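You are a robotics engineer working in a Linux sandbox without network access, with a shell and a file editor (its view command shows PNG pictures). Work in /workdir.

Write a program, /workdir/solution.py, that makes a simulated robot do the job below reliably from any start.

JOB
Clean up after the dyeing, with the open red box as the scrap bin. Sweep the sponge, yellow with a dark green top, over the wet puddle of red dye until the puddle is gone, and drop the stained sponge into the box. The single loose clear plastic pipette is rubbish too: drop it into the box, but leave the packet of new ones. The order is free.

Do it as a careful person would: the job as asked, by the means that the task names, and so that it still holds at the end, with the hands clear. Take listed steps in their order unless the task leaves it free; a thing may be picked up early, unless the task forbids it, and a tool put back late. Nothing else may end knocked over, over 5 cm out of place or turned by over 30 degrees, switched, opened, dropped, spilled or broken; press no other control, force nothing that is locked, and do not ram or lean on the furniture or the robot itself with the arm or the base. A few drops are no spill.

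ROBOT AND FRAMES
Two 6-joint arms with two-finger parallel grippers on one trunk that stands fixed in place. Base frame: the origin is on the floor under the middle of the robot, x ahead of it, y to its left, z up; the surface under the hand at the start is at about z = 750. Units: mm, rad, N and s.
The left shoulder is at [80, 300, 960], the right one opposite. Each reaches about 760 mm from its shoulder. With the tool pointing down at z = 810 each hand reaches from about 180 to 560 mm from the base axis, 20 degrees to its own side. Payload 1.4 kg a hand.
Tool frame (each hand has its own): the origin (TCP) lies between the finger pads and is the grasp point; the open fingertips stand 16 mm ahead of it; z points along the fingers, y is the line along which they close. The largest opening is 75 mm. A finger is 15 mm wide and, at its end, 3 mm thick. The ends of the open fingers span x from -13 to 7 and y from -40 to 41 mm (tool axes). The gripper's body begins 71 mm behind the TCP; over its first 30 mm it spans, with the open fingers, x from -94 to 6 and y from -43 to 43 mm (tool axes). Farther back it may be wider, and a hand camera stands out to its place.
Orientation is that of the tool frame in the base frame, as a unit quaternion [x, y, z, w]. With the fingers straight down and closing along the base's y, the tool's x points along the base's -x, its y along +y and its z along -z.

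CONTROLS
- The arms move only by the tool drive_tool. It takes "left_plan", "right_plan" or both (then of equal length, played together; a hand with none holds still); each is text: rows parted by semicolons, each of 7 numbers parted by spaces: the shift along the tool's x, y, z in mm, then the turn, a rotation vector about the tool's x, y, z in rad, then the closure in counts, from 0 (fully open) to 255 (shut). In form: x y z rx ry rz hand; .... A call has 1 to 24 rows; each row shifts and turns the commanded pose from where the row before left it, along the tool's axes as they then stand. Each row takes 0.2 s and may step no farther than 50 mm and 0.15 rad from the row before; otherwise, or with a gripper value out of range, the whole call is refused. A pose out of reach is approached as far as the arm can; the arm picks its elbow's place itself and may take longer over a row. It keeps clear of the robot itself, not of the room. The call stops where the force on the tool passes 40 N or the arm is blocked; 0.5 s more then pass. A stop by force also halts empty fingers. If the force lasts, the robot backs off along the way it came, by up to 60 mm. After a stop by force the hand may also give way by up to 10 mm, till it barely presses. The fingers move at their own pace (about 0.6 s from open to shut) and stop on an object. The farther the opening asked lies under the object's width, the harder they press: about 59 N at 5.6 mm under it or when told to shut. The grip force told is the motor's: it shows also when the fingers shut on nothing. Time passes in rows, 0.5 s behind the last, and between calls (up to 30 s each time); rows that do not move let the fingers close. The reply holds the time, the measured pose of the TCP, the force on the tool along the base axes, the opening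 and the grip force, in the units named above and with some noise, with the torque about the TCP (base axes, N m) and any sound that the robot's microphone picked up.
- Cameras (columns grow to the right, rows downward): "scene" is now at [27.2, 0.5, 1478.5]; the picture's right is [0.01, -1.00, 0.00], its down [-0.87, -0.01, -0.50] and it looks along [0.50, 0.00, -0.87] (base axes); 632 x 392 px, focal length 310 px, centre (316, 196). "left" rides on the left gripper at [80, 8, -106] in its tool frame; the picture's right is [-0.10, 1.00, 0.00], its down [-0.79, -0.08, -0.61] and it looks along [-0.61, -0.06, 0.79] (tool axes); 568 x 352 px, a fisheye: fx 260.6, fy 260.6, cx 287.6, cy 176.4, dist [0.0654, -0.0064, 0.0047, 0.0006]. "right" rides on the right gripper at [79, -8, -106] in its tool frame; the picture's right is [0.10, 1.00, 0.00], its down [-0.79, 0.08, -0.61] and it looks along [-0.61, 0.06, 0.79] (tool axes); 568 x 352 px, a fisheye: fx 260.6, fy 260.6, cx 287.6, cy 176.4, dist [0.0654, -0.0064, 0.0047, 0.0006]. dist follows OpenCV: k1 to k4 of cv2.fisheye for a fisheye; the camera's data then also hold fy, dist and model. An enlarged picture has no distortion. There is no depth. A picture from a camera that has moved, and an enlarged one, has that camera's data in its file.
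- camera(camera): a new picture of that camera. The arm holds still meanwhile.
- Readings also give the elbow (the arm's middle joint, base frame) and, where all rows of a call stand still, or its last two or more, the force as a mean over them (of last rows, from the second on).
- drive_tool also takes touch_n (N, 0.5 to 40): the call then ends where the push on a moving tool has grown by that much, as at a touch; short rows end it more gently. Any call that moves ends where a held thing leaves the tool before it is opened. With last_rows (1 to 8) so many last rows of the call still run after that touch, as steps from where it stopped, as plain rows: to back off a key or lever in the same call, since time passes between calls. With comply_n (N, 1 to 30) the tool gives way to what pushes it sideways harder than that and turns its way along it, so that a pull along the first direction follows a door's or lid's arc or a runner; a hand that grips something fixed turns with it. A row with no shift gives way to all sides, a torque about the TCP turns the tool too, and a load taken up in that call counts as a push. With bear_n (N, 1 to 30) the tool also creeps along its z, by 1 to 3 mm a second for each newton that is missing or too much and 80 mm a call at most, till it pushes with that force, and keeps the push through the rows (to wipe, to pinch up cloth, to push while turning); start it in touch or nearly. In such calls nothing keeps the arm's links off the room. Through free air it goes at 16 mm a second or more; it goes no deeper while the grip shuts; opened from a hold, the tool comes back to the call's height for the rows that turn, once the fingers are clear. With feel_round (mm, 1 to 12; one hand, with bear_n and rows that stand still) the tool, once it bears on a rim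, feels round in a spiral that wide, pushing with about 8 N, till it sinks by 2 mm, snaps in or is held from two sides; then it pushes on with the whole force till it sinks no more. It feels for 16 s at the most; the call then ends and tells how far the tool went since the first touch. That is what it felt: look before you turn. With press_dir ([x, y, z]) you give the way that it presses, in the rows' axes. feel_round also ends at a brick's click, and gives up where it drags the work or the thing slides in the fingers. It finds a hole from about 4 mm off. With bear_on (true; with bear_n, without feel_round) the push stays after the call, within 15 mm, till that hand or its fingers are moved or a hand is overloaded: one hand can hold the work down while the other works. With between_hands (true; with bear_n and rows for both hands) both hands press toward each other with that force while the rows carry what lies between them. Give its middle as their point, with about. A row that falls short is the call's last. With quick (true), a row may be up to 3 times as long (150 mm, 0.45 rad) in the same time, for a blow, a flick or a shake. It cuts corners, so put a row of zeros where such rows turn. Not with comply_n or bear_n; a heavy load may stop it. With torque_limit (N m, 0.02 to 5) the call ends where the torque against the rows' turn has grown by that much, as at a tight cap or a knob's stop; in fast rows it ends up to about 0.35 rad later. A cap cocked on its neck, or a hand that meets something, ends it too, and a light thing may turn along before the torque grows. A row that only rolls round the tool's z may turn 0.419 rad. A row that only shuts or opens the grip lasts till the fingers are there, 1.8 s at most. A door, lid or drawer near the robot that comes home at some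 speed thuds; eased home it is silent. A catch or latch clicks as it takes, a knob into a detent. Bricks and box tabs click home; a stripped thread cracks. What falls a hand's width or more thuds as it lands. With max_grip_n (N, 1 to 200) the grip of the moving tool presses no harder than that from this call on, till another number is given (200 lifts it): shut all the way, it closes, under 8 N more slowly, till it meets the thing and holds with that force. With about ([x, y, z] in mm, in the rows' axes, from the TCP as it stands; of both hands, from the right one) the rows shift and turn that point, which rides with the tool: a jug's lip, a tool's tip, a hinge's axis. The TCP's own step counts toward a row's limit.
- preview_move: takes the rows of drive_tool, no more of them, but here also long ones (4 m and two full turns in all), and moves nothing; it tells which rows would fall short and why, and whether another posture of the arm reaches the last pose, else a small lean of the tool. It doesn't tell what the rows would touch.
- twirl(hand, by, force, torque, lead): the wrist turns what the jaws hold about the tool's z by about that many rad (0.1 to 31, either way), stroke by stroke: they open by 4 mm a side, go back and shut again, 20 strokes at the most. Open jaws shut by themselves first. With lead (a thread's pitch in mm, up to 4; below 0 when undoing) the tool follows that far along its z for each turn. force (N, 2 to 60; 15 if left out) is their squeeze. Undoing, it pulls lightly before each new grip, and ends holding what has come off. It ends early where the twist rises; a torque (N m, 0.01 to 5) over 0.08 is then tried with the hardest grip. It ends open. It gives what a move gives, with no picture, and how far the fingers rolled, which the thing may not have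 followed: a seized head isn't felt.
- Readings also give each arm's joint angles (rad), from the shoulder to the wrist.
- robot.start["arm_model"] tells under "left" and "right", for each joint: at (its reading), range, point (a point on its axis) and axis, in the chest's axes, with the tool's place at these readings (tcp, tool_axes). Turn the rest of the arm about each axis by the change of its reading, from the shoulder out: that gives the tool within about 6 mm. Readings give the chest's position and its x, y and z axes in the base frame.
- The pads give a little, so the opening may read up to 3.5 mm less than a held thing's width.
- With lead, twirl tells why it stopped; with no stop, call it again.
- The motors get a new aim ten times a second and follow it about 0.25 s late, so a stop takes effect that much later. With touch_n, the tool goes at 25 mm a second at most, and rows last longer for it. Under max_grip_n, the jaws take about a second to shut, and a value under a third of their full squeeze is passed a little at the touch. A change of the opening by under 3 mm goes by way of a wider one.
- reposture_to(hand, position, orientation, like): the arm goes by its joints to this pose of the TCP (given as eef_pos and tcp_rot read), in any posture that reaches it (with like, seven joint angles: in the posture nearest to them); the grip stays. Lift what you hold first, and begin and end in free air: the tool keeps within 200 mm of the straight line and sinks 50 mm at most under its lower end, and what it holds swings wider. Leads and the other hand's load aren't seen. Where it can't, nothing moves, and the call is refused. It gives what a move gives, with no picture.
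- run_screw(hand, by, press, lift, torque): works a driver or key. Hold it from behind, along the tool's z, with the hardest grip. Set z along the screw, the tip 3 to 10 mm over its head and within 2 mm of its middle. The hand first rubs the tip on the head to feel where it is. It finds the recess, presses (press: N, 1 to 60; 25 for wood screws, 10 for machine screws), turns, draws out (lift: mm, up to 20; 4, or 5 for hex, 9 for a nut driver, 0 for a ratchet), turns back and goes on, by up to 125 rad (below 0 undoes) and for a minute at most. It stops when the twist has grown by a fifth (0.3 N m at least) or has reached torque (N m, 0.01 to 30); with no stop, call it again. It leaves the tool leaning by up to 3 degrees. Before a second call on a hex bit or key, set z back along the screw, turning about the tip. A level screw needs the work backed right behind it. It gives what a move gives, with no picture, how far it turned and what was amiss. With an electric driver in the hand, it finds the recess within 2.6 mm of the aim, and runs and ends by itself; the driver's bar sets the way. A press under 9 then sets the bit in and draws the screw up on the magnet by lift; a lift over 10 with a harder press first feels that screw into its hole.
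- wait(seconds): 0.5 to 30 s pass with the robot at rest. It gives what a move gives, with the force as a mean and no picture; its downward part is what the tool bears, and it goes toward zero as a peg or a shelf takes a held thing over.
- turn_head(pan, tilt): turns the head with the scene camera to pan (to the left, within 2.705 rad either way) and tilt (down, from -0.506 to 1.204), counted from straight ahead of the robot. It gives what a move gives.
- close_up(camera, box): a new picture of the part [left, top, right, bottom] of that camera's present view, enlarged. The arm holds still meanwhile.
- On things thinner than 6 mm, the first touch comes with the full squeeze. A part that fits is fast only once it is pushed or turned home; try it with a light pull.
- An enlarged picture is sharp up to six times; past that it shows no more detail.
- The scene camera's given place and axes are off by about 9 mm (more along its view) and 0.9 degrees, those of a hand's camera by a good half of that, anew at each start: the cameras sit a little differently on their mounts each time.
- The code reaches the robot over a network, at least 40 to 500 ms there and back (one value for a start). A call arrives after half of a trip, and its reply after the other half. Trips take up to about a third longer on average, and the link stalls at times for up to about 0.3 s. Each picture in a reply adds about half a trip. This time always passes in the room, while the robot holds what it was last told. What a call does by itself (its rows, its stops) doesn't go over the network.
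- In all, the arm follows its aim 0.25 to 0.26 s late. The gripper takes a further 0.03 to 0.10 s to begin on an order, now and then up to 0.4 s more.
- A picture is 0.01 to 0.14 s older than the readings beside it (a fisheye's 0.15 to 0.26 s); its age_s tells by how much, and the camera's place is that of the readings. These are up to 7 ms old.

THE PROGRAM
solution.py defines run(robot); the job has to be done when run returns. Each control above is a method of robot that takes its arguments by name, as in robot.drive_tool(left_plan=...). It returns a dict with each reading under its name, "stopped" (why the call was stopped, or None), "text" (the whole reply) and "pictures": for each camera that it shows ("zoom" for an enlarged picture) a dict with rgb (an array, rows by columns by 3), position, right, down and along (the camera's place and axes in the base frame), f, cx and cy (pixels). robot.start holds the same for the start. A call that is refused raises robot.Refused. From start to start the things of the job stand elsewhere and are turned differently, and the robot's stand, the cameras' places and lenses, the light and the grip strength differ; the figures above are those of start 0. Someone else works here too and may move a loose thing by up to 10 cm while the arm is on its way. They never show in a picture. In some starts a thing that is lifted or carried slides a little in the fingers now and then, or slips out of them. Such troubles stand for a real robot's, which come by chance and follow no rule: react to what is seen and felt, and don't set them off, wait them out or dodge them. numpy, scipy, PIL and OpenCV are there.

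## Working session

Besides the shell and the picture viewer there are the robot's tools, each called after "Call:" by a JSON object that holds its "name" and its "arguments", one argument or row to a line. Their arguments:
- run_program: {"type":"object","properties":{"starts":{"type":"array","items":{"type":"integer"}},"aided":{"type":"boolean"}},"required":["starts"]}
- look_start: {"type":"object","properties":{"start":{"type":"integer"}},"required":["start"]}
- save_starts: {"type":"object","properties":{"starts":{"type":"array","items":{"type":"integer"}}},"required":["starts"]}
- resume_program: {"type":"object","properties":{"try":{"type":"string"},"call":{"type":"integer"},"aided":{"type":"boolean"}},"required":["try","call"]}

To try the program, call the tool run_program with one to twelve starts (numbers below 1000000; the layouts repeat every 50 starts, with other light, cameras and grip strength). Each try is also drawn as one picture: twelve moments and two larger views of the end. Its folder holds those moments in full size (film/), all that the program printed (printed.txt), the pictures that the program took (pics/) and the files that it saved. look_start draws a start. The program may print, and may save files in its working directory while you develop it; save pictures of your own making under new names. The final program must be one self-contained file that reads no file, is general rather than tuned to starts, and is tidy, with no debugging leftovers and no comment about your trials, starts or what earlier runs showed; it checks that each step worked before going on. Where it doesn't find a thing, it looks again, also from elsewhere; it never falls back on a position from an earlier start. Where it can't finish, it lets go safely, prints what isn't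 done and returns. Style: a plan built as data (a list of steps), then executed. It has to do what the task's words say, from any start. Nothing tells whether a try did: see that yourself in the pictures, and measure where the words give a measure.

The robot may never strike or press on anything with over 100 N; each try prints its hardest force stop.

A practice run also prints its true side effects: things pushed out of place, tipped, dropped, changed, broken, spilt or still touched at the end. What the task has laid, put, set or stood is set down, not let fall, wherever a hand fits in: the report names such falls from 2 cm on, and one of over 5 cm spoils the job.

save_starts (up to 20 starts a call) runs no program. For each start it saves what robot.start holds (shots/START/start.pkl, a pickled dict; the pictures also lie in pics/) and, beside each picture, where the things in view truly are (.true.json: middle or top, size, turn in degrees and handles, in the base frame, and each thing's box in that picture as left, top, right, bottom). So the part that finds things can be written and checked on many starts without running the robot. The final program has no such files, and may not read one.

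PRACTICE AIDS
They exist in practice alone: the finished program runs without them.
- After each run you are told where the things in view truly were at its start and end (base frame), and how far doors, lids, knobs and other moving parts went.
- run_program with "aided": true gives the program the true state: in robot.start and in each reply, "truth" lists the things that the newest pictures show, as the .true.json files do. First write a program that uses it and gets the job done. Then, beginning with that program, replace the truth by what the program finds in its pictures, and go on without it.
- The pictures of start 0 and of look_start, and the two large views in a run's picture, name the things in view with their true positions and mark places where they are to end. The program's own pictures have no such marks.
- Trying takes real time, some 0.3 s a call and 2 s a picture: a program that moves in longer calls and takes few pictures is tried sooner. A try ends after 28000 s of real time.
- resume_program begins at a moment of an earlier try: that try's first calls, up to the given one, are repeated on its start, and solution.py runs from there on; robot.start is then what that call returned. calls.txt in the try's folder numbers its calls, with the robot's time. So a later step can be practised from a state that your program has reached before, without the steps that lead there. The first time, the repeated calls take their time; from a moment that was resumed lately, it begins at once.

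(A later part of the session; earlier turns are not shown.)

```bash
cd /workdir; cat dev/p1_geo.py dev/p2_see.py
```

```text
"""Clean up after the dyeing: bin the loose pipette, wipe up the dye, bin the sponge.

The head camera finds things, the hand cameras guide each grasp, and every step is
checked by sight or by the fingers before the next one begins. Units: mm, rad, N.
"""
from collections import namedtuple

import cv2
import numpy as np
from scipy.spatial import cKDTree
from scipy.spatial.transform import Rotation

TABLE = 750.0
UP = np.array([0.0, 0.0, 1.0])
BOX_HALF, BOX_HEIGHT = 65.5, 97.0
RIM = TABLE + BOX_HEIGHT
SPONGE_SIZE, SPONGE_GREEN = np.array([90.0, 60.0, 32.0]), 8.0
PIPETTE_HALF, PIPETTE_RADIUS = 79.0, 6.3
BULB = -58.0                                 # the bulb's place along the pipette, from its middle
WORK_AREA = (250.0, 900.0, -420.0, 470.0)    # x and y limits of what the hands can work on


class Trouble(Exception):
    """A step did not work out; it may be tried again."""


# ---------------------------------------------------------------- geometry

def heading(yaw):
    yaw = np.asarray(yaw, float)
    return np.stack([np.cos(yaw), np.sin(yaw), 0 * yaw], -1)


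def wrapped(angle, period=2 * np.pi):
    return (angle + period / 2) % period - period / 2


def turned(yaw):
    return Rotation.from_rotvec(np.multiply.outer(yaw, UP)).as_matrix()


def grid(*axes):
    """All combinations of the given values, one per row."""
    return np.stack(np.meshgrid(*axes, indexing='ij'), -1).reshape(-1, len(axes)).astype(float)


def span(half, step):
    count = int(round(half / step))
    return np.arange(-count, count + 1) * step


def project(picture, points):
    """Pixel places of base-frame points."""
    d = np.asarray(points, float) - picture['position']
    x, y, z = d @ picture['right'], d @ picture['down'], d @ picture['along']
    if picture.get('model') == 'fisheye':
        r = np.hypot(x, y) + 1e-9
        t = np.arctan2(r, z)
        scale = t * np.polyval(np.r_[picture['dist'][::-1], 1.0], t * t) / r
    else:
        scale = 1 / np.maximum(z, 1e-3)
    return np.stack([picture['cx'] + picture['f'] * x * scale, picture['cy'] + picture['f'] * y * scale], -1)


def rays(picture, pixels):
    """Base-frame directions in which these pixels look."""
    xy = (np.asarray(pixels, float) - [picture['cx'], picture['cy']]) / picture['f']
    if picture.get('model') == 'fisheye':
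        r = np.linalg.norm(xy, axis=-1, keepdims=True) + 1e-9
        t = r
        for _ in range(8):
            t = r / np.polyval(np.r_[picture['dist'][::-1], 1.0], t * t)
        xy = xy * np.tan(np.minimum(t, 1.5)) / r
    return xy[..., :1] * picture['right'] + xy[..., 1:] * picture['down'] + picture['along']


def on_level(picture, pixels, z):
    """Where these pixels meet the level plane at height z."""
    d = rays(picture, pixels)
    return picture['position'] + d * (z - picture['position'][2]) / np.minimum(d[..., 2:], -1e-3)


def sample(image, pixels, outside=0.0):
    """Bilinear values of an image at a 2-D array of pixel places."""
    return cv2.remap(image, (pixels - 0.5).astype(np.float32), None, cv2.INTER_LINEAR,
                     borderMode=cv2.BORDER_CONSTANT, borderValue=(outside,) * 3)


def top_view(picture, area, z, step):
    """The picture laid onto a level plane (rows along x, columns along y), and each cell's place."""
    xs, ys = np.arange(area[0], area[1], step), np.arange(area[2], area[3], step)
    places = grid(xs, ys, [z]).reshape(len(xs), len(ys), 3)
    return sample(picture['rgb'], project(picture, places)), places


def around(point, half):
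    return point[0] - half, point[0] + half, point[1] - half, point[1] + half


def within(point, area):
    return area[0] <= point[0] <= area[1] and area[2] <= point[1] <= area[3]


def ramp(value, low, high):
    return np.clip((value - low) / (high - low), 0, 1).astype(np.float32)


# ---------------------------------------------------------------- seeing

Thing = namedtuple('Thing', 'place yaw score size', defaults=(None,))
WOOD = np.array([1.0, 0.66, 0.44])           # the table's colour once a picture is balanced


def apart(one, other):
    return np.linalg.norm((one.place - other.place)[:2])


def wood_gains(rgb):
    """Channel gains that take out a camera's colour cast, judged by the table's wood."""
    pixels = rgb[(rgb[..., 0] > 110) & (rgb[..., 0] < 245)] + 1.0
    tones, wood = pixels / pixels[:, :1], WOOD
    for spread in (0.6, 0.4, 0.25, 0.2):
        alike = tones[(abs(np.log(tones / wood)) < spread * np.array([1, 1, 1.7])).all(1)]
        if len(alike) > 500:
            wood = np.median(alike, 0)
    return WOOD / wood


def colours(rgb):
    """How much each pixel looks like each of the colours that matter, from 0 to 1."""
    r, g, b = cv2.split(cv2.GaussianBlur(rgb, (0, 0), 0.7) + 1.0)
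    tint, lit = b / g - g / r, ramp(r, 25, 40)
    return {
        'red': ramp(g / r, 0.24, 0.17) * lit,
        'lining': np.maximum(ramp(tint, 0.08, 0.15) * ramp(g / r, 0.28, 0.38), ramp(b / r, 0.6, 0.7)),
        'green': ramp(g / r, 0.95, 1.15) * ramp(b / g, 0.85, 0.72) * ramp(g, 8, 14),
        'yellow': ramp(g / r, 0.42, 0.50) * ramp(tint, -0.15, -0.24) * ramp(g / r, 1.15, 0.95) * lit,
        'wood': ramp(g / r, 0.44, 0.50) * ramp(abs(tint - 0.02), 0.15, 0.11) * ramp(r, 70, 90),
        'hand': ramp(r - b, 32, 22) * ramp(r, 105, 85) * ramp(g - b, 14, 9) * ramp(g / r, 0.35, 0.5),
    }


def blobs(mask, least):
    """The pixel places of each connected patch of a mask, the largest first."""
    _, labels, stats, _ = cv2.connectedComponentsWithStats(mask.astype(np.uint8))
    order = [i for i in np.argsort(-stats[:, 4]) if i and stats[i, 4] >= least]
    return [np.argwhere(labels == i)[:, ::-1] + 0.5 for i in order]


def softened(image, sigma=1.2):
    return cv2.GaussianBlur(image, (0, 0), sigma)


def cuboid_skin(size, step):
    """Points spread over the faces of an upright cuboid, with their outward normals."""
    ticks = [(np.arange(n) + 0.5) / n * s - s / 2 for s in size for n in [int(np.ceil(s / step))]]
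    points, normals = [], []
    for axis, sign in grid([0, 1, 2], [-1, 1]).astype(int):
        face = grid(*[[sign * size[axis] / 2] if a == axis else ticks[a] for a in range(3)])
        points.append(face)
        normals.append(np.tile(np.eye(3)[axis] * sign, (len(face), 1)))
    return np.vstack(points), np.vstack(normals)


def best_pose(scores, guess, reach, shift, yaws):
    """The (x, y, yaw) within reach of the guess that scores best, and its score; searched from coarse to fine."""
    poses, turn = np.r_[guess[:2], 0.0] + grid(span(reach, shift), span(reach, shift), yaws), yaws[1] - yaws[0]
    for _ in range(6):
        score = np.hstack([scores(part) for part in np.array_split(poses, len(poses) // 5000 + 1)])
        best, shift, turn = poses[np.argmax(score)], shift / 2, turn / 2
        poses = best + grid(span(2 * shift, shift), span(2 * shift, shift), span(2 * turn, turn))
    return best, float(score.max())


def fit_cuboid(picture, skin, paints, guess, period, reach):
    """Place and yaw at which a painted cuboid matches the picture best.

    paints is a list of (which skin points, map of their colour).
    """
    points, normals = skin

    def scores(poses):
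        turns = turned(poses[:, 2]).transpose(0, 2, 1)
        world = points @ turns + np.c_[poses[:, :2], np.full(len(poses), guess[2])][:, None]
        sight = picture['position'] - world
        weight = np.maximum(((normals @ turns) * sight).sum(-1), 0) / np.linalg.norm(sight, axis=-1) ** 3
        pixels = project(picture, world)
        match = sum((sample(paint, pixels[:, which], 0.5) * weight[:, which]).sum(1) for which, paint in paints)
        return match / weight.sum(1)

    pose, score = best_pose(scores, guess, reach, reach / 3, np.arange(0, period, np.pi / 12))
    return Thing(np.r_[pose[:2], guess[2]], pose[2], score)


def best_of(things, least):
    return max((thing for thing in things if thing.score > least), key=lambda thing: thing.score, default=None)


def find_box(picture):
    """The open box: red walls with a gold ribbon, under an opening that shows the pale lining."""
    paint = colours(picture['rgb'])
    hidden = 0.5 * paint['hand']
    inside = np.maximum.reduce([paint['lining'] * (1 - hidden), 0.7 * paint['green'], 0.6 * paint['yellow'], hidden])
    walls = np.maximum.reduce([paint['red'], 0.7 * paint['yellow'], hidden])
    skin = cuboid_skin([2 * BOX_HALF, 2 * BOX_HALF, BOX_HEIGHT], 10)
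    opening = skin[1][:, 2] > 0
    paints = [(opening, softened(inside)), (~opening, softened(walls))]
    found = []
    for patch in blobs(cv2.dilate(paint['red'], np.ones((5, 5))) > 0.5, 300)[:6]:
        guess = on_level(picture, patch, TABLE + BOX_HEIGHT / 2).mean(0) + [45, 0, 0]
        if within(guess, (330, 930, -450, 200)):
            found.append(fit_cuboid(picture, skin, paints, guess, np.pi / 2, 75))
    return best_of(found, 0.6)


def box_corners(box, margin=3.0):
    half = BOX_HALF + margin
    return grid([-half, half], [-half, half], [-BOX_HEIGHT / 2, BOX_HEIGHT / 2]) @ turned(box.yaw).T + box.place


def pot_shape():
    """Points on the pot's rim, on each rod of its handle, and on all the rest. It leans on the handle, along -x."""
    ring = heading(np.radians(np.arange(0, 360, 6)))
    rim = ring * (61 + 6 * np.exp(-(ring[:, :1] / 0.22) ** 2))
    rods = [np.linspace([-61, 15.5 * side, -4], [-174, 10 * side, -4], 24) for side in (-1, 1, -0.5, 0, 0.5)]
    bowl = [ring * radius - UP * np.interp(radius, [32, 40, 46, 52, 61], [52, 40, 26, 12, 0])
            for radius in (4, 12, 20, 28, 36, 42, 46, 50, 55)]
    hook = np.linspace([61, 0, 0], [86, 0, -4], 5)
    lean = Rotation.from_rotvec([0, -0.3, 0])
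    return [lean.apply(part) + UP * 62 for part in (rim, *rods[:2], np.vstack([*rods[2:], *bowl, hook]))]


def pot_parts(pot):
    return [part @ turned(pot.yaw).T + pot.place for part in pot_shape()]


def pot_outlines(pot):
    """The pot's rim and each rod of its handle, made a little wider."""
    wider = 2.5 * heading(np.arange(6) * np.pi / 3)
    return [(part[:, None] + wider).reshape(-1, 3) for part in pot_parts(pot)[:3]]


def find_pot(picture, area):
    """The melting pot, by edges that run along its rim and handle. Its place is on the table, under the bowl."""
    level, eye = TABLE + 50, np.asarray(picture['position'])
    view, _ = top_view(picture, area, level, 1.0)
    slopes = np.gradient(softened(np.log(view[..., 1] + 12), 1.2))
    across = 2 * np.arctan2(slopes[1], slopes[0])
    edges = softened(np.dstack([np.cos(across), np.sin(across)]) * ramp(np.hypot(*slopes), 0.02, 0.1)[..., None], 2.0)
    rim, *rods, _ = (part[::2] for part in pot_shape())
    points = np.vstack([rim, *rods])
    normals = np.r_[np.linspace(0, 2 * np.pi, len(rim), endpoint=False), np.full(len(points) - len(rim), np.pi / 2)]

    def scores(poses):
        world = points @ turned(poses[:, 2]).transpose(0, 2, 1) + np.c_[poses[:, :2], np.full(len(poses), TABLE)][:, None]
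        flat = eye + (world - eye) * (level - eye[2]) / (world[..., 2:] - eye[2])
        edge = sample(edges, (flat[..., :2] - [area[0], area[2]])[..., ::-1] + 0.5)
        match = (edge * heading(2 * (normals + poses[:, 2:]))[..., :2]).sum(-1)
        return 0.65 * match[:, :len(rim)].mean(1) + 0.35 * match[:, len(rim):].mean(1)

    middle, reach = np.reshape(area, (2, 2)).mean(1), (area[1] - area[0]) / 2 - 50
    pose, score = best_pose(scores, middle, reach, 5.0, np.radians(np.arange(0, 360, 5)))
    return best_of([Thing(np.r_[pose[:2], TABLE], pose[2], score)], 0.42)


def behind(picture, bodies, places):
    """Which of these places the picture shows within the outline of a body, each given by its points."""
    mask = np.zeros(picture['rgb'].shape[:2], np.float32)
    for points in bodies:
        pixels = np.clip(project(picture, points), -20000, 20000)
        cv2.fillConvexPoly(mask, cv2.convexHull(pixels.astype(np.int32)), 1.0)
    return sample(mask, project(picture, places)) > 0.5


def behind_box(picture, box, places):
    return behind(picture, [box_corners(box)], places)


def find_sponge(picture, area):
    """The sponge on the table, however it lies. Its size is (along its yaw, across, upward)."""
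    paint = colours(picture['rgb'])
    green, yellow = (softened(np.maximum(paint[name], 0.3 * paint['hand'])) for name in ('green', 'yellow'))
    lies = [((0, 1, 2), 2, 1), ((0, 1, 2), 2, -1), ((0, 2, 1), 1, 1), ((1, 2, 0), 1, 1)]
    found = []
    for patch in blobs(green + yellow > 0.7, 150)[:8]:
        places = on_level(picture, patch, TABLE + 20)
        middle = np.median(places, 0)
        if not within(middle, area) or np.ptp(places, axis=0).max() < 45:
            continue
        for order, axis, sign in lies:
            size = SPONGE_SIZE[list(order)]
            skin = cuboid_skin(size, 6)
            scourer = sign * skin[0][:, axis] > SPONGE_SIZE[2] / 2 - SPONGE_GREEN
            fit = fit_cuboid(picture, skin, [(scourer, green), (~scourer, yellow)],
                             np.r_[middle[:2], TABLE + size[2] / 2], np.pi if axis == 2 else 2 * np.pi, 30)
            found.append(fit._replace(size=size))
            if fit.score > 0.78:
                return found[-1]
    return best_of(found, 0.58)


def find_puddle(picture, box):
    """The puddle: a round, deep red patch that lies flat on the wood. Its size is its radius."""
    step = 1.5
    view, places = top_view(picture, WORK_AREA, TABLE, step)
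    paint = colours(view)
    found = []
    for patch in blobs((paint['red'] > 0.5) & ~behind_box(picture, box, places), 150):
        hull = cv2.convexHull(patch.astype(np.int32))
        centre, radius = cv2.minEnclosingCircle(hull)
        ring = np.array(centre) + (radius + 5) * heading(np.linspace(0, 2 * np.pi, 40))[None, :, :2]
        on_wood = sample(paint['wood'], ring).mean()
        if 14 < radius * step < 60 and on_wood > 0.55 and cv2.contourArea(hull) > 0.45 * np.pi * radius ** 2:
            found.append(Thing(places[int(centre[1]), int(centre[0])], 0.0, on_wood * len(patch), radius * step))
    return best_of(found, 0)


Stain = namedtuple('Stain', 'place strength map')


def find_stain(picture, puddle, box):
    """How much redder than clean wood the puddle's place is, and where most. None if it is hidden."""
    view, places = top_view(picture, around(puddle.place, puddle.size + 55), TABLE, 0.5)
    view = softened(view, 2)
    r, g, b = cv2.split(view + 6.0)
    dye = np.where(g < 0.3 * r, 0.3, np.log(r * b / (g * g)))
    table = colours(view)['wood'] + ramp(g / r, 0.5, 0.44) * ramp(r, 40, 60) > 0.5
    table = cv2.morphologyEx(table.astype(np.uint8), cv2.MORPH_CLOSE, np.ones((15, 15))) > 0
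    table &= ~behind(picture, [box_corners(box, 12)], places)
    distance = np.linalg.norm((places - puddle.place)[..., :2], axis=-1)
    spot, surround = distance < puddle.size, table & (distance > puddle.size + 15)
    if table[spot].mean() < 0.6 or surround.sum() < 8000:
        return None
    dye = softened(np.where(table, dye - np.median(dye[surround]), 0).astype(np.float32), 12)
    reddest = spot & (dye > dye[spot].max() - 0.01)
    return Stain(places[reddest].mean(0), float(dye[spot].max()), dye[distance < puddle.size + 25])


def haze_map(picture, area, bodies):
    """Narrow strips with more blue than wood and bamboo have: clear plastic adds it to what lies under it.

    Gives this haze in 1 mm cells, and which cells are seen and not behind one of the bodies.
    """
    view, places = top_view(picture, area, TABLE + PIPETTE_RADIUS, 0.5)
    r, g, b = cv2.split(view + 4.0)
    seen = ((view.max(-1) > 0) & ~behind(picture, bodies, places))[::2, ::2]
    haze = softened(b - 0.82 * g * np.sqrt(g / r), 1.4)[::2, ::2]
    disc = cv2.getStructuringElement(cv2.MORPH_ELLIPSE, (21, 21))
    ground = cv2.erode(np.where(seen, softened(haze, 1.0), 255), disc)
    ground = softened(cv2.dilate(np.where(seen, ground, -255), disc).clip(-30), 1.0)
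    return np.clip(haze - ground, -3, 18) * seen, np.float32(seen)


def pipette_pattern(step, focus):
    """Cells over a pipette near one place along it, as (along, across) from its middle, and the haze due in each."""
    along = span(88, step)
    cells = np.stack(np.meshgrid(along[abs(along - focus) < 110], span(10, step)), -1)
    half = np.interp(cells[..., 0], [-81, -78, -73, -43, -35, 28, 50, 77, 81], [-1.5, 4, 6.5, 6.5, 3.8, 3.8, 2.7, 1.2, -1.5])
    depth = half - abs(cells[..., 1])
    return cells, ramp(depth, -1.3 * step, 1.3 * step) * (1 + 0.7 * ramp(depth, 3.5, 1))


def map_patches(image, poses, cells):
    """What a map of 1 mm cells holds at these cells around each pose (row, column, yaw)."""
    places = cells.reshape(-1, 2) @ turned(poses[:, 2])[:, :2, :2].transpose(0, 2, 1) + poses[:, None, :2]
    return sample(image, places.reshape(-1, cells.shape[1], 2)[..., ::-1] + 0.5).reshape(-1, *cells.shape[:2])


def likeness(patches, seen, pattern, axis):
    """Correlation of the seen part of each patch with the pattern, apart from their means along these axes."""
    count = seen.sum(axis, keepdims=True) + 1e-3
    patches, pattern = (each - (each * seen).sum(axis, keepdims=True) / count for each in (patches, pattern))
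    power = ((seen * patches ** 2).sum((1, 2)) + 100) * ((0.3 + 0.7 * seen) * pattern ** 2).sum((1, 2))
    return (seen * patches * pattern).sum((1, 2)) / np.sqrt(power)


def pipette_candidates(haze, yaws, focus):
    """Poses (row, column, yaw) in a haze map at which a pipette's outline fits roughly."""
    cells, pattern = pipette_pattern(2, focus)
    haze, reach = softened(haze), span(np.hypot(*haze.shape) / 2, 2)
    everywhere = np.stack(np.meshgrid(reach, reach), -1)
    grain = np.float32(everywhere.sum(-1) % 4 / 4)
    found = []
    for yaw in yaws:
        middle = np.r_[np.array(haze.shape) / 2, yaw]
        fit = cv2.matchTemplate(map_patches(haze, middle[None], everywhere)[0] + grain, pattern, cv2.TM_CCOEFF_NORMED)
        _, score, _, (column, row) = cv2.minMaxLoc(fit)
        found.append((score, middle + turned(yaw) @ [*(everywhere[row, column] - cells[0, 0]), 0]))
    distinct = []
    for _, pose in sorted(found, key=lambda match: -match[0]):
        if all(np.linalg.norm((pose - other)[:2]) > 60 or abs(wrapped(pose[2] - other[2])) > 0.2 for other in distinct):
            distinct.append(pose)
    return distinct[:8]


def find_pipette(picture, area, least, bodies, yaws=span(np.pi, 0.043), focus=0.0):
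    """The loose pipette; its yaw points from the bulb to the tip.

    It has to fit as a whole, and also in what sets it apart from any straight line.
    """
    haze, seen = haze_map(picture, area, bodies)
    cells, pattern = pipette_pattern(1, focus)
    found = []
    for best in pipette_candidates(haze, yaws, focus):
        for reach, slide, shift, turn in ((60, 4, 1.2, 0.02), (9, 3, 1, 0.015), (2.4, 0.8, 0.3, 0.005)):
            poses = best + grid(span(reach, slide), span(2 * shift, shift), span(2 * turn, turn)) @ turned(best[2]).T
            patches = map_patches(haze, poses, cells), map_patches(seen, poses, cells)
            fits = np.array([likeness(*patches, pattern, axis) for axis in ((-2, -1), -1)])
            pick = np.argmax(fits.sum(0))
            best = poses[pick]
        found.append(Thing(np.r_[best[:2] + [area[0], area[2]], TABLE + PIPETTE_RADIUS], best[2], fits[:, pick].min()))
    return best_of(found, least)


def camera_shift(pictures, position, rotation, gap):
    """How far a hand's camera sits from its stated place (tool axes), told by the open fingertips.

    The pictures are from different poses, the last one from the pose given: only the
    fingers are dark in all of them. None if the fingertips are not made out.
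    """
    picture = pictures[-1]
    dark = True
    for each in pictures:
        r, _, b = cv2.split(softened(each['rgb'], 0.7))
        dark &= r < np.where(b > 0.8 * r, 0.45, 0.3) * np.percentile(r, 92)
    patches = blobs(cv2.morphologyEx(dark.astype(np.uint8), cv2.MORPH_OPEN, np.ones((2, 2))), 2000)
    if not patches:
        return None
    fingers = np.vstack(patches)
    lhs, rhs = [], []
    for side in (-1, 1):
        tip = position + rotation @ [4.0, side * (gap / 2 + 1.7), 16.0]
        near = fingers[(abs(fingers - project(picture, tip)) < 32).all(1)]
        if len(near) < 30:
            return None
        top = near[near[:, 1] < near[:, 1].min() + 2.5]
        ray = rays(picture, [top[:, 0].mean(), top[:, 1].min() - 1.5])
        across = np.eye(3) - np.outer(ray, ray) / (ray @ ray)
        lhs.append(across)
        rhs.append(across @ (tip - picture['position']))
    shift, misfit = np.linalg.lstsq(np.vstack(lhs), np.hstack(rhs), rcond=None)[:2]
    return shift @ rotation if np.linalg.norm(shift) < 26 and misfit[0] < 5 else None
```

```bash
cd /workdir; cat dev/p3_arm.py
```

```text
# ---------------------------------------------------------------- the arms

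FINGERS_DOWN = np.diag([-1.0, 1.0, -1.0])
TIP = np.array([-2.0, 0.0, 16.0])            # middle of the fingertips, in tool axes
WIDE_OPEN = 75.0
TRAVEL_FLOOR = RIM + 35                      # nothing on the hand goes lower than this on the way


def tool_rotation(yaw, pitch, roll=0.0):
    """Fingers down and facing along yaw, then leant forward by pitch and sideways by roll."""
    angles = np.stack(np.broadcast_arrays(yaw, roll, np.negative(pitch)), -1)
    return Rotation.from_euler('ZXY', angles).as_matrix() @ FINGERS_DOWN


def finger_shape(gap, side):
    """Points over one finger, in tool axes: a wedge that grows wider and thicker from its tip."""
    layers = []
    for height in np.linspace(0, 84, 12):
        width, thickness = max(16, 8 + 0.8 * height), np.interp(height, [15, 32, 70], [3, 6.5, 22])
        layers.append(grid(6 - np.linspace(0, width, int(2.5 + width / 9)), side * (gap / 2 + np.r_[0, thickness]), [16 - height]))
    return np.vstack(layers)


def hand_shape(gap):
    """Points over the fingers, body and camera of a hand, in tool axes."""
    parts = [finger_shape(gap, -1), finger_shape(gap, 1)]
    parts.append(grid(np.linspace(-96, 8, 7), np.linspace(-48, 48, 7), [-72, -90, -108]))
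    parts.append(grid([-80, -43, -6], [-36, 0, 36], [-130, -160, -190, -220]))
    parts.append(grid([62, 80, 98], [-25, -8, 8, 25], [-124, -106, -88]))
    parts.append(grid([15, 30, 45], [0], [-125]))
    return np.vstack(parts)


def placed(points, position, rotation):
    """Tool-frame points in the base frame, for one pose or for many."""
    return points @ np.swapaxes(rotation, -1, -2) + np.asarray(position)[..., None, :]


def box_clearance(box, points):
    """The least distance of each set of points from the four walls of the box."""
    local = abs((points - box.place) @ turned(box.yaw))[..., :2] - BOX_HALF
    sideways = np.where(local.max(-1) < 0, -local.max(-1) - 2, np.linalg.norm(np.maximum(local, 0), axis=-1))
    return np.hypot(sideways, np.maximum(points[..., 2] - RIM, 0)).min(-1)


class Obstacles:
    """The tall things beside which the hands work: the box, and the pot if it has been seen."""

    def __init__(self, box, pot):
        self.box, self.pot = box, pot
        self.pot_points = pot and cKDTree(np.vstack(pot_parts(pot)))

    def clearance(self, points):
        """The room left by each set of points. Room to the pot counts for more, since less of it is needed."""
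        room = box_clearance(self.box, points)
        if self.pot:
            room = np.minimum(room, 3 * self.pot_points.query(points, distance_upper_bound=14)[0].min(-1) - 4)
        return room


class Arm:
    """The reach of one arm. A posture is (swing, wrist radius, wrist height, lean, side lean, roll)."""

    FOREARM_BEND = 0.24

    def __init__(self, start, side):
        model = start['arm_model'][side]
        joints = np.array(model['point']) + start['chest position']
        tcp = np.array(model['tcp']) + start['chest position']
        wrist = np.r_[joints[6][:2], joints[5][2]]
        self.base = np.r_[joints[0][:2], 0.0]
        self.shoulder = np.array([np.linalg.norm((joints[1] - joints[0])[:2]), joints[1][2]])
        self.upper, self.fore = np.linalg.norm(joints[3] - joints[1]), np.linalg.norm(joints[4] - joints[3])
        self.link = np.linalg.norm(wrist - joints[4])
        self.wrist = np.array(model['tool_axes']) @ (wrist - tcp)
        self.bend_limit, self.roll_limit = model['range'][4][1], model['range'][6][1]

    def bearing(self, place):
        return np.arctan2(*(place - self.base)[1::-1])

    def distance(self, place):
        return np.linalg.norm((place - self.base)[..., :2], axis=-1)

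    def posture(self, position, rotation):
        wrist = position + rotation @ self.wrist - self.base
        swing = np.arctan2(wrist[..., 1], wrist[..., 0])
        local = turned(-swing) @ rotation @ FINGERS_DOWN
        lean = np.arctan2(-local[..., 0, 2], local[..., 2, 2])
        return np.stack([swing, np.hypot(wrist[..., 0], wrist[..., 1]) - self.link * np.sin(lean),
                         wrist[..., 2] + self.link * np.cos(lean), lean,
                         np.arcsin(np.clip(-local[..., 1, 2], -1, 1)),
                         np.arctan2(local[..., 1, 0], local[..., 1, 1])], -1)

    def pose(self, posture):
        swing, radius, height, lean, side, roll = posture
        rotation = turned(swing) @ Rotation.from_euler('YXZ', [-lean, side, roll]).as_matrix() @ FINGERS_DOWN
        wrist = self.base + heading(swing) * (radius + self.link * np.sin(lean)) + UP * (height - self.link * np.cos(lean))
        return wrist - rotation @ self.wrist, rotation

    def slack(self, position, rotation):
        """How far these poses are inside the arm's reach and joint ranges, in mm or its like."""
        _, radius, height, lean, side, roll = np.moveaxis(self.posture(position, rotation), -1, 0)
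        out, up = radius - self.shoulder[0], height - self.shoulder[1]
        stretch = np.hypot(out, up)
        cosine = (self.fore ** 2 + stretch ** 2 - self.upper ** 2) / (2 * self.fore * stretch)
        bend = np.pi - lean - np.arctan2(out, up) - np.arccos(np.clip(cosine, -1, 1)) - self.FOREARM_BEND
        return np.minimum.reduce([self.upper + self.fore - stretch, out - 120, 200 * (self.bend_limit - abs(bend)),
                                  200 * (1.2 - abs(side)), 200 * (self.roll_limit - abs(roll))])

    def drawn_in(self, position, rotation):
        """This pose, brought nearer if it is a little out of reach."""
        for _ in range(20):
            if self.slack(position, rotation) > 3:
                break
            position = position - 3 * heading(self.bearing(position))
        return position, rotation


class Hand:
    """One arm with its gripper and camera."""

    def __init__(self, robot, side):
        self.robot, self.side, self.arm = robot, side, Arm(robot.start, side)
        self.gains = wood_gains(robot.start['pictures'][side]['rgb'])
        self.camera_shift = None
        self.opening = WIDE_OPEN
        self.load = None
        outward = 1 if side == 'left' else -1
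        self.rest = np.array([270.0, 450.0 * outward, 930.0]), tool_rotation(0.6 * outward, 0.0)
        self.read(robot.start)

    def read(self, reply):
        self.position = np.array(reply[self.side + '_eef_pos'], float)
        self.rotation = Rotation.from_quat(reply[self.side + '_tcp_rot']).as_matrix()
        self.gap = reply[self.side + '_finger_gap']
        self.squeeze = reply[self.side + '_finger_force']
        self.borne = reply[self.side + '_contact_force'][2]

    def look(self):
        picture = take_picture(self.robot, self.side, self.gains)
        if self.camera_shift is not None:
            picture['position'] = picture['position'] + self.rotation @ self.camera_shift
        return picture

    def tip(self):
        return self.position + self.rotation @ TIP

    def finger_outlines(self):
        """The two fingers in the base frame, made a little thicker than they are."""
        return [placed(np.vstack([finger_shape(self.gap + more, side) for more in (-4, 4)]) + [0, 0, 2],
                       self.position, self.rotation) for side in (-1, 1)]

    def shape(self):
        points = hand_shape(max(self.gap, self.opening))
        return np.vstack([points, self.load.points]) if self.load else points

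    def play(self, steps, **options):
        """Run rows of (shift, turn). Returns why the arm stopped early, if it did."""
        counts = round(255 * (1 - self.opening / WIDE_OPEN))
        for first in range(0, len(steps), 24):
            plan = '; '.join(' '.join('%.4f' % value for value in step) + ' %d' % counts
                             for step in steps[first:first + 24])
            reply = self.robot.drive_tool(**{self.side + '_plan': plan}, **options)
            self.read(reply)
            if reply['stopped']:
                return reply['stopped']
        return None

    def steps(self, poses, stride):
        """Rows that lead from the measured pose through these poses."""
        position, rotation, steps = self.position, self.rotation, []
        for goal, facing in poses:
            turn = Rotation.from_matrix(rotation.T @ facing).as_rotvec()
            count = int(max(1, np.ceil(np.linalg.norm(goal - position) / stride), np.ceil(np.linalg.norm(turn) / 0.13)))
            for i in range(count):
                axes = rotation @ Rotation.from_rotvec(turn * i / count).as_matrix()
                steps.append(np.r_[(goal - position) @ axes, turn] / count)
            position, rotation = goal, facing
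        return steps

    def follow(self, poses, stride=30.0, **options):
        stopped = self.play(self.steps(poses, stride), **options)
        if stopped:
            raise Trouble('the %s hand was stopped: %s' % (self.side, stopped))

    def move(self, position, rotation, tolerance=6.0, stride=20.0):
        """Go straight there, then make up for what the soft joints fell short. Lifts off what it lands on."""
        shift = position - self.position
        for _ in range(6):
            self.follow([(self.position + shift, rotation)], stride)
            miss = position - self.position
            if np.linalg.norm(miss) < tolerance:
                return
            if miss[2] < 0 and self.borne > 9:
                self.follow([(self.position + 50 * UP, self.rotation)])
                raise Trouble('the %s hand meets something on its way down' % self.side)
            shift = miss.clip(-30, 30) * (1.0 if miss @ shift > 0 else 0.7)
        if np.linalg.norm(miss) > tolerance + 12:
            raise Trouble('the %s hand does not get where it should' % self.side)

    def raised(self, position, rotation):
        """This pose lifted to the height of travel."""
        lowest = placed(self.shape(), position, rotation)[:, 2].min()
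        return self.arm.drawn_in(position + UP * max(0.0, TRAVEL_FLOOR - lowest), rotation)

    def rise(self):
        position, rotation = self.raised(self.position, self.rotation)
        if position[2] > self.position[2] + 60:
            self.move(*self.arm.drawn_in(self.position + 55 * UP, rotation), tolerance=25)
        if position[2] > self.position[2] + 5:
            self.move(position, rotation, tolerance=12)

    def travel(self, position, rotation):
        """Rise, and go over everything on the table to above this pose, swinging while the arm is short."""
        self.rise()
        goal = self.raised(position, rotation)
        start, end = self.arm.posture(self.position, self.rotation), self.arm.posture(*goal)
        t = np.linspace(0, 1, 101)[:, None]
        outward = np.sign(self.arm.distance(goal[0]) - self.arm.distance(self.position))
        postures = start + (end - start) * (t + outward * t * (1 - t) * [1, -1, 0, -1, 0, 0])
        effort = np.cumsum((abs(np.diff(postures, axis=0)) / [0.07, 30, 30, 0.09, 0.09, 0.11]).max(1))
        path = [self.raised(*self.arm.pose(postures[i])) for i in np.searchsorted(effort, np.arange(1, effort[-1]))]
        self.follow(path + [goal], stride=45)

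    def park(self):
        if np.linalg.norm(self.position - self.rest[0]) > 40:
            self.travel(*self.rest)

    def fingers(self, opening, **options):
        if opening != self.opening:
            self.opening = opening
            self.play([np.zeros(6)], **options)

    def let_go(self, opening):
        self.load = None
        self.fingers(opening)
        self.robot.wait(seconds=1.0)
        self.rise()

    def swing(self, turn):
        """Take the hand's weight off the table, and turn it about the upright through its fingertips."""
        if turn:
            self.follow([(self.position + 12 * UP, self.rotation)])
            facing = turned(turn) @ self.rotation
            self.follow([self.arm.drawn_in(self.tip() - facing @ TIP, facing)])

    def bearing_down(self, force):
        return {'bear_n': force, 'press_dir': (-UP @ self.rotation).tolist()}

    def touch_down(self, force):
        """Sink until the hand bears lightly on what is under it."""
        for _ in range(3):
            height = self.position[2]
            self.play([np.zeros(6)] * 7, **self.bearing_down(force))
            if height - self.position[2] < 8:
                return

    def holds(self):
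        """Whether the fingers still feel the load; a lost one is forgotten."""
        if self.load and not (self.gap > 4 and self.squeeze > 3):
            self.load = None
        return self.load is not None


def balanced(picture, gains):
    return dict(picture, rgb=(picture['rgb'] * gains).astype(np.float32))


def take_picture(robot, camera, gains):
    return balanced(robot.camera(camera=camera)['pictures'][camera], gains)


def take_close_up(robot, camera, gains, frame, points):
    """An enlarged picture of these points; frame is a whole picture from the camera's present place."""
    size = np.array(frame['rgb'].shape[1::-1])
    pixels = project(frame, points)
    low = np.clip(pixels.min(0), 0, size - 40)
    high = np.clip(pixels.max(0), low + 40, size)
    reply = robot.close_up(camera=camera, box=[int(value) for value in (*low, *high)])
    return balanced(reply['pictures']['zoom'], gains)
```

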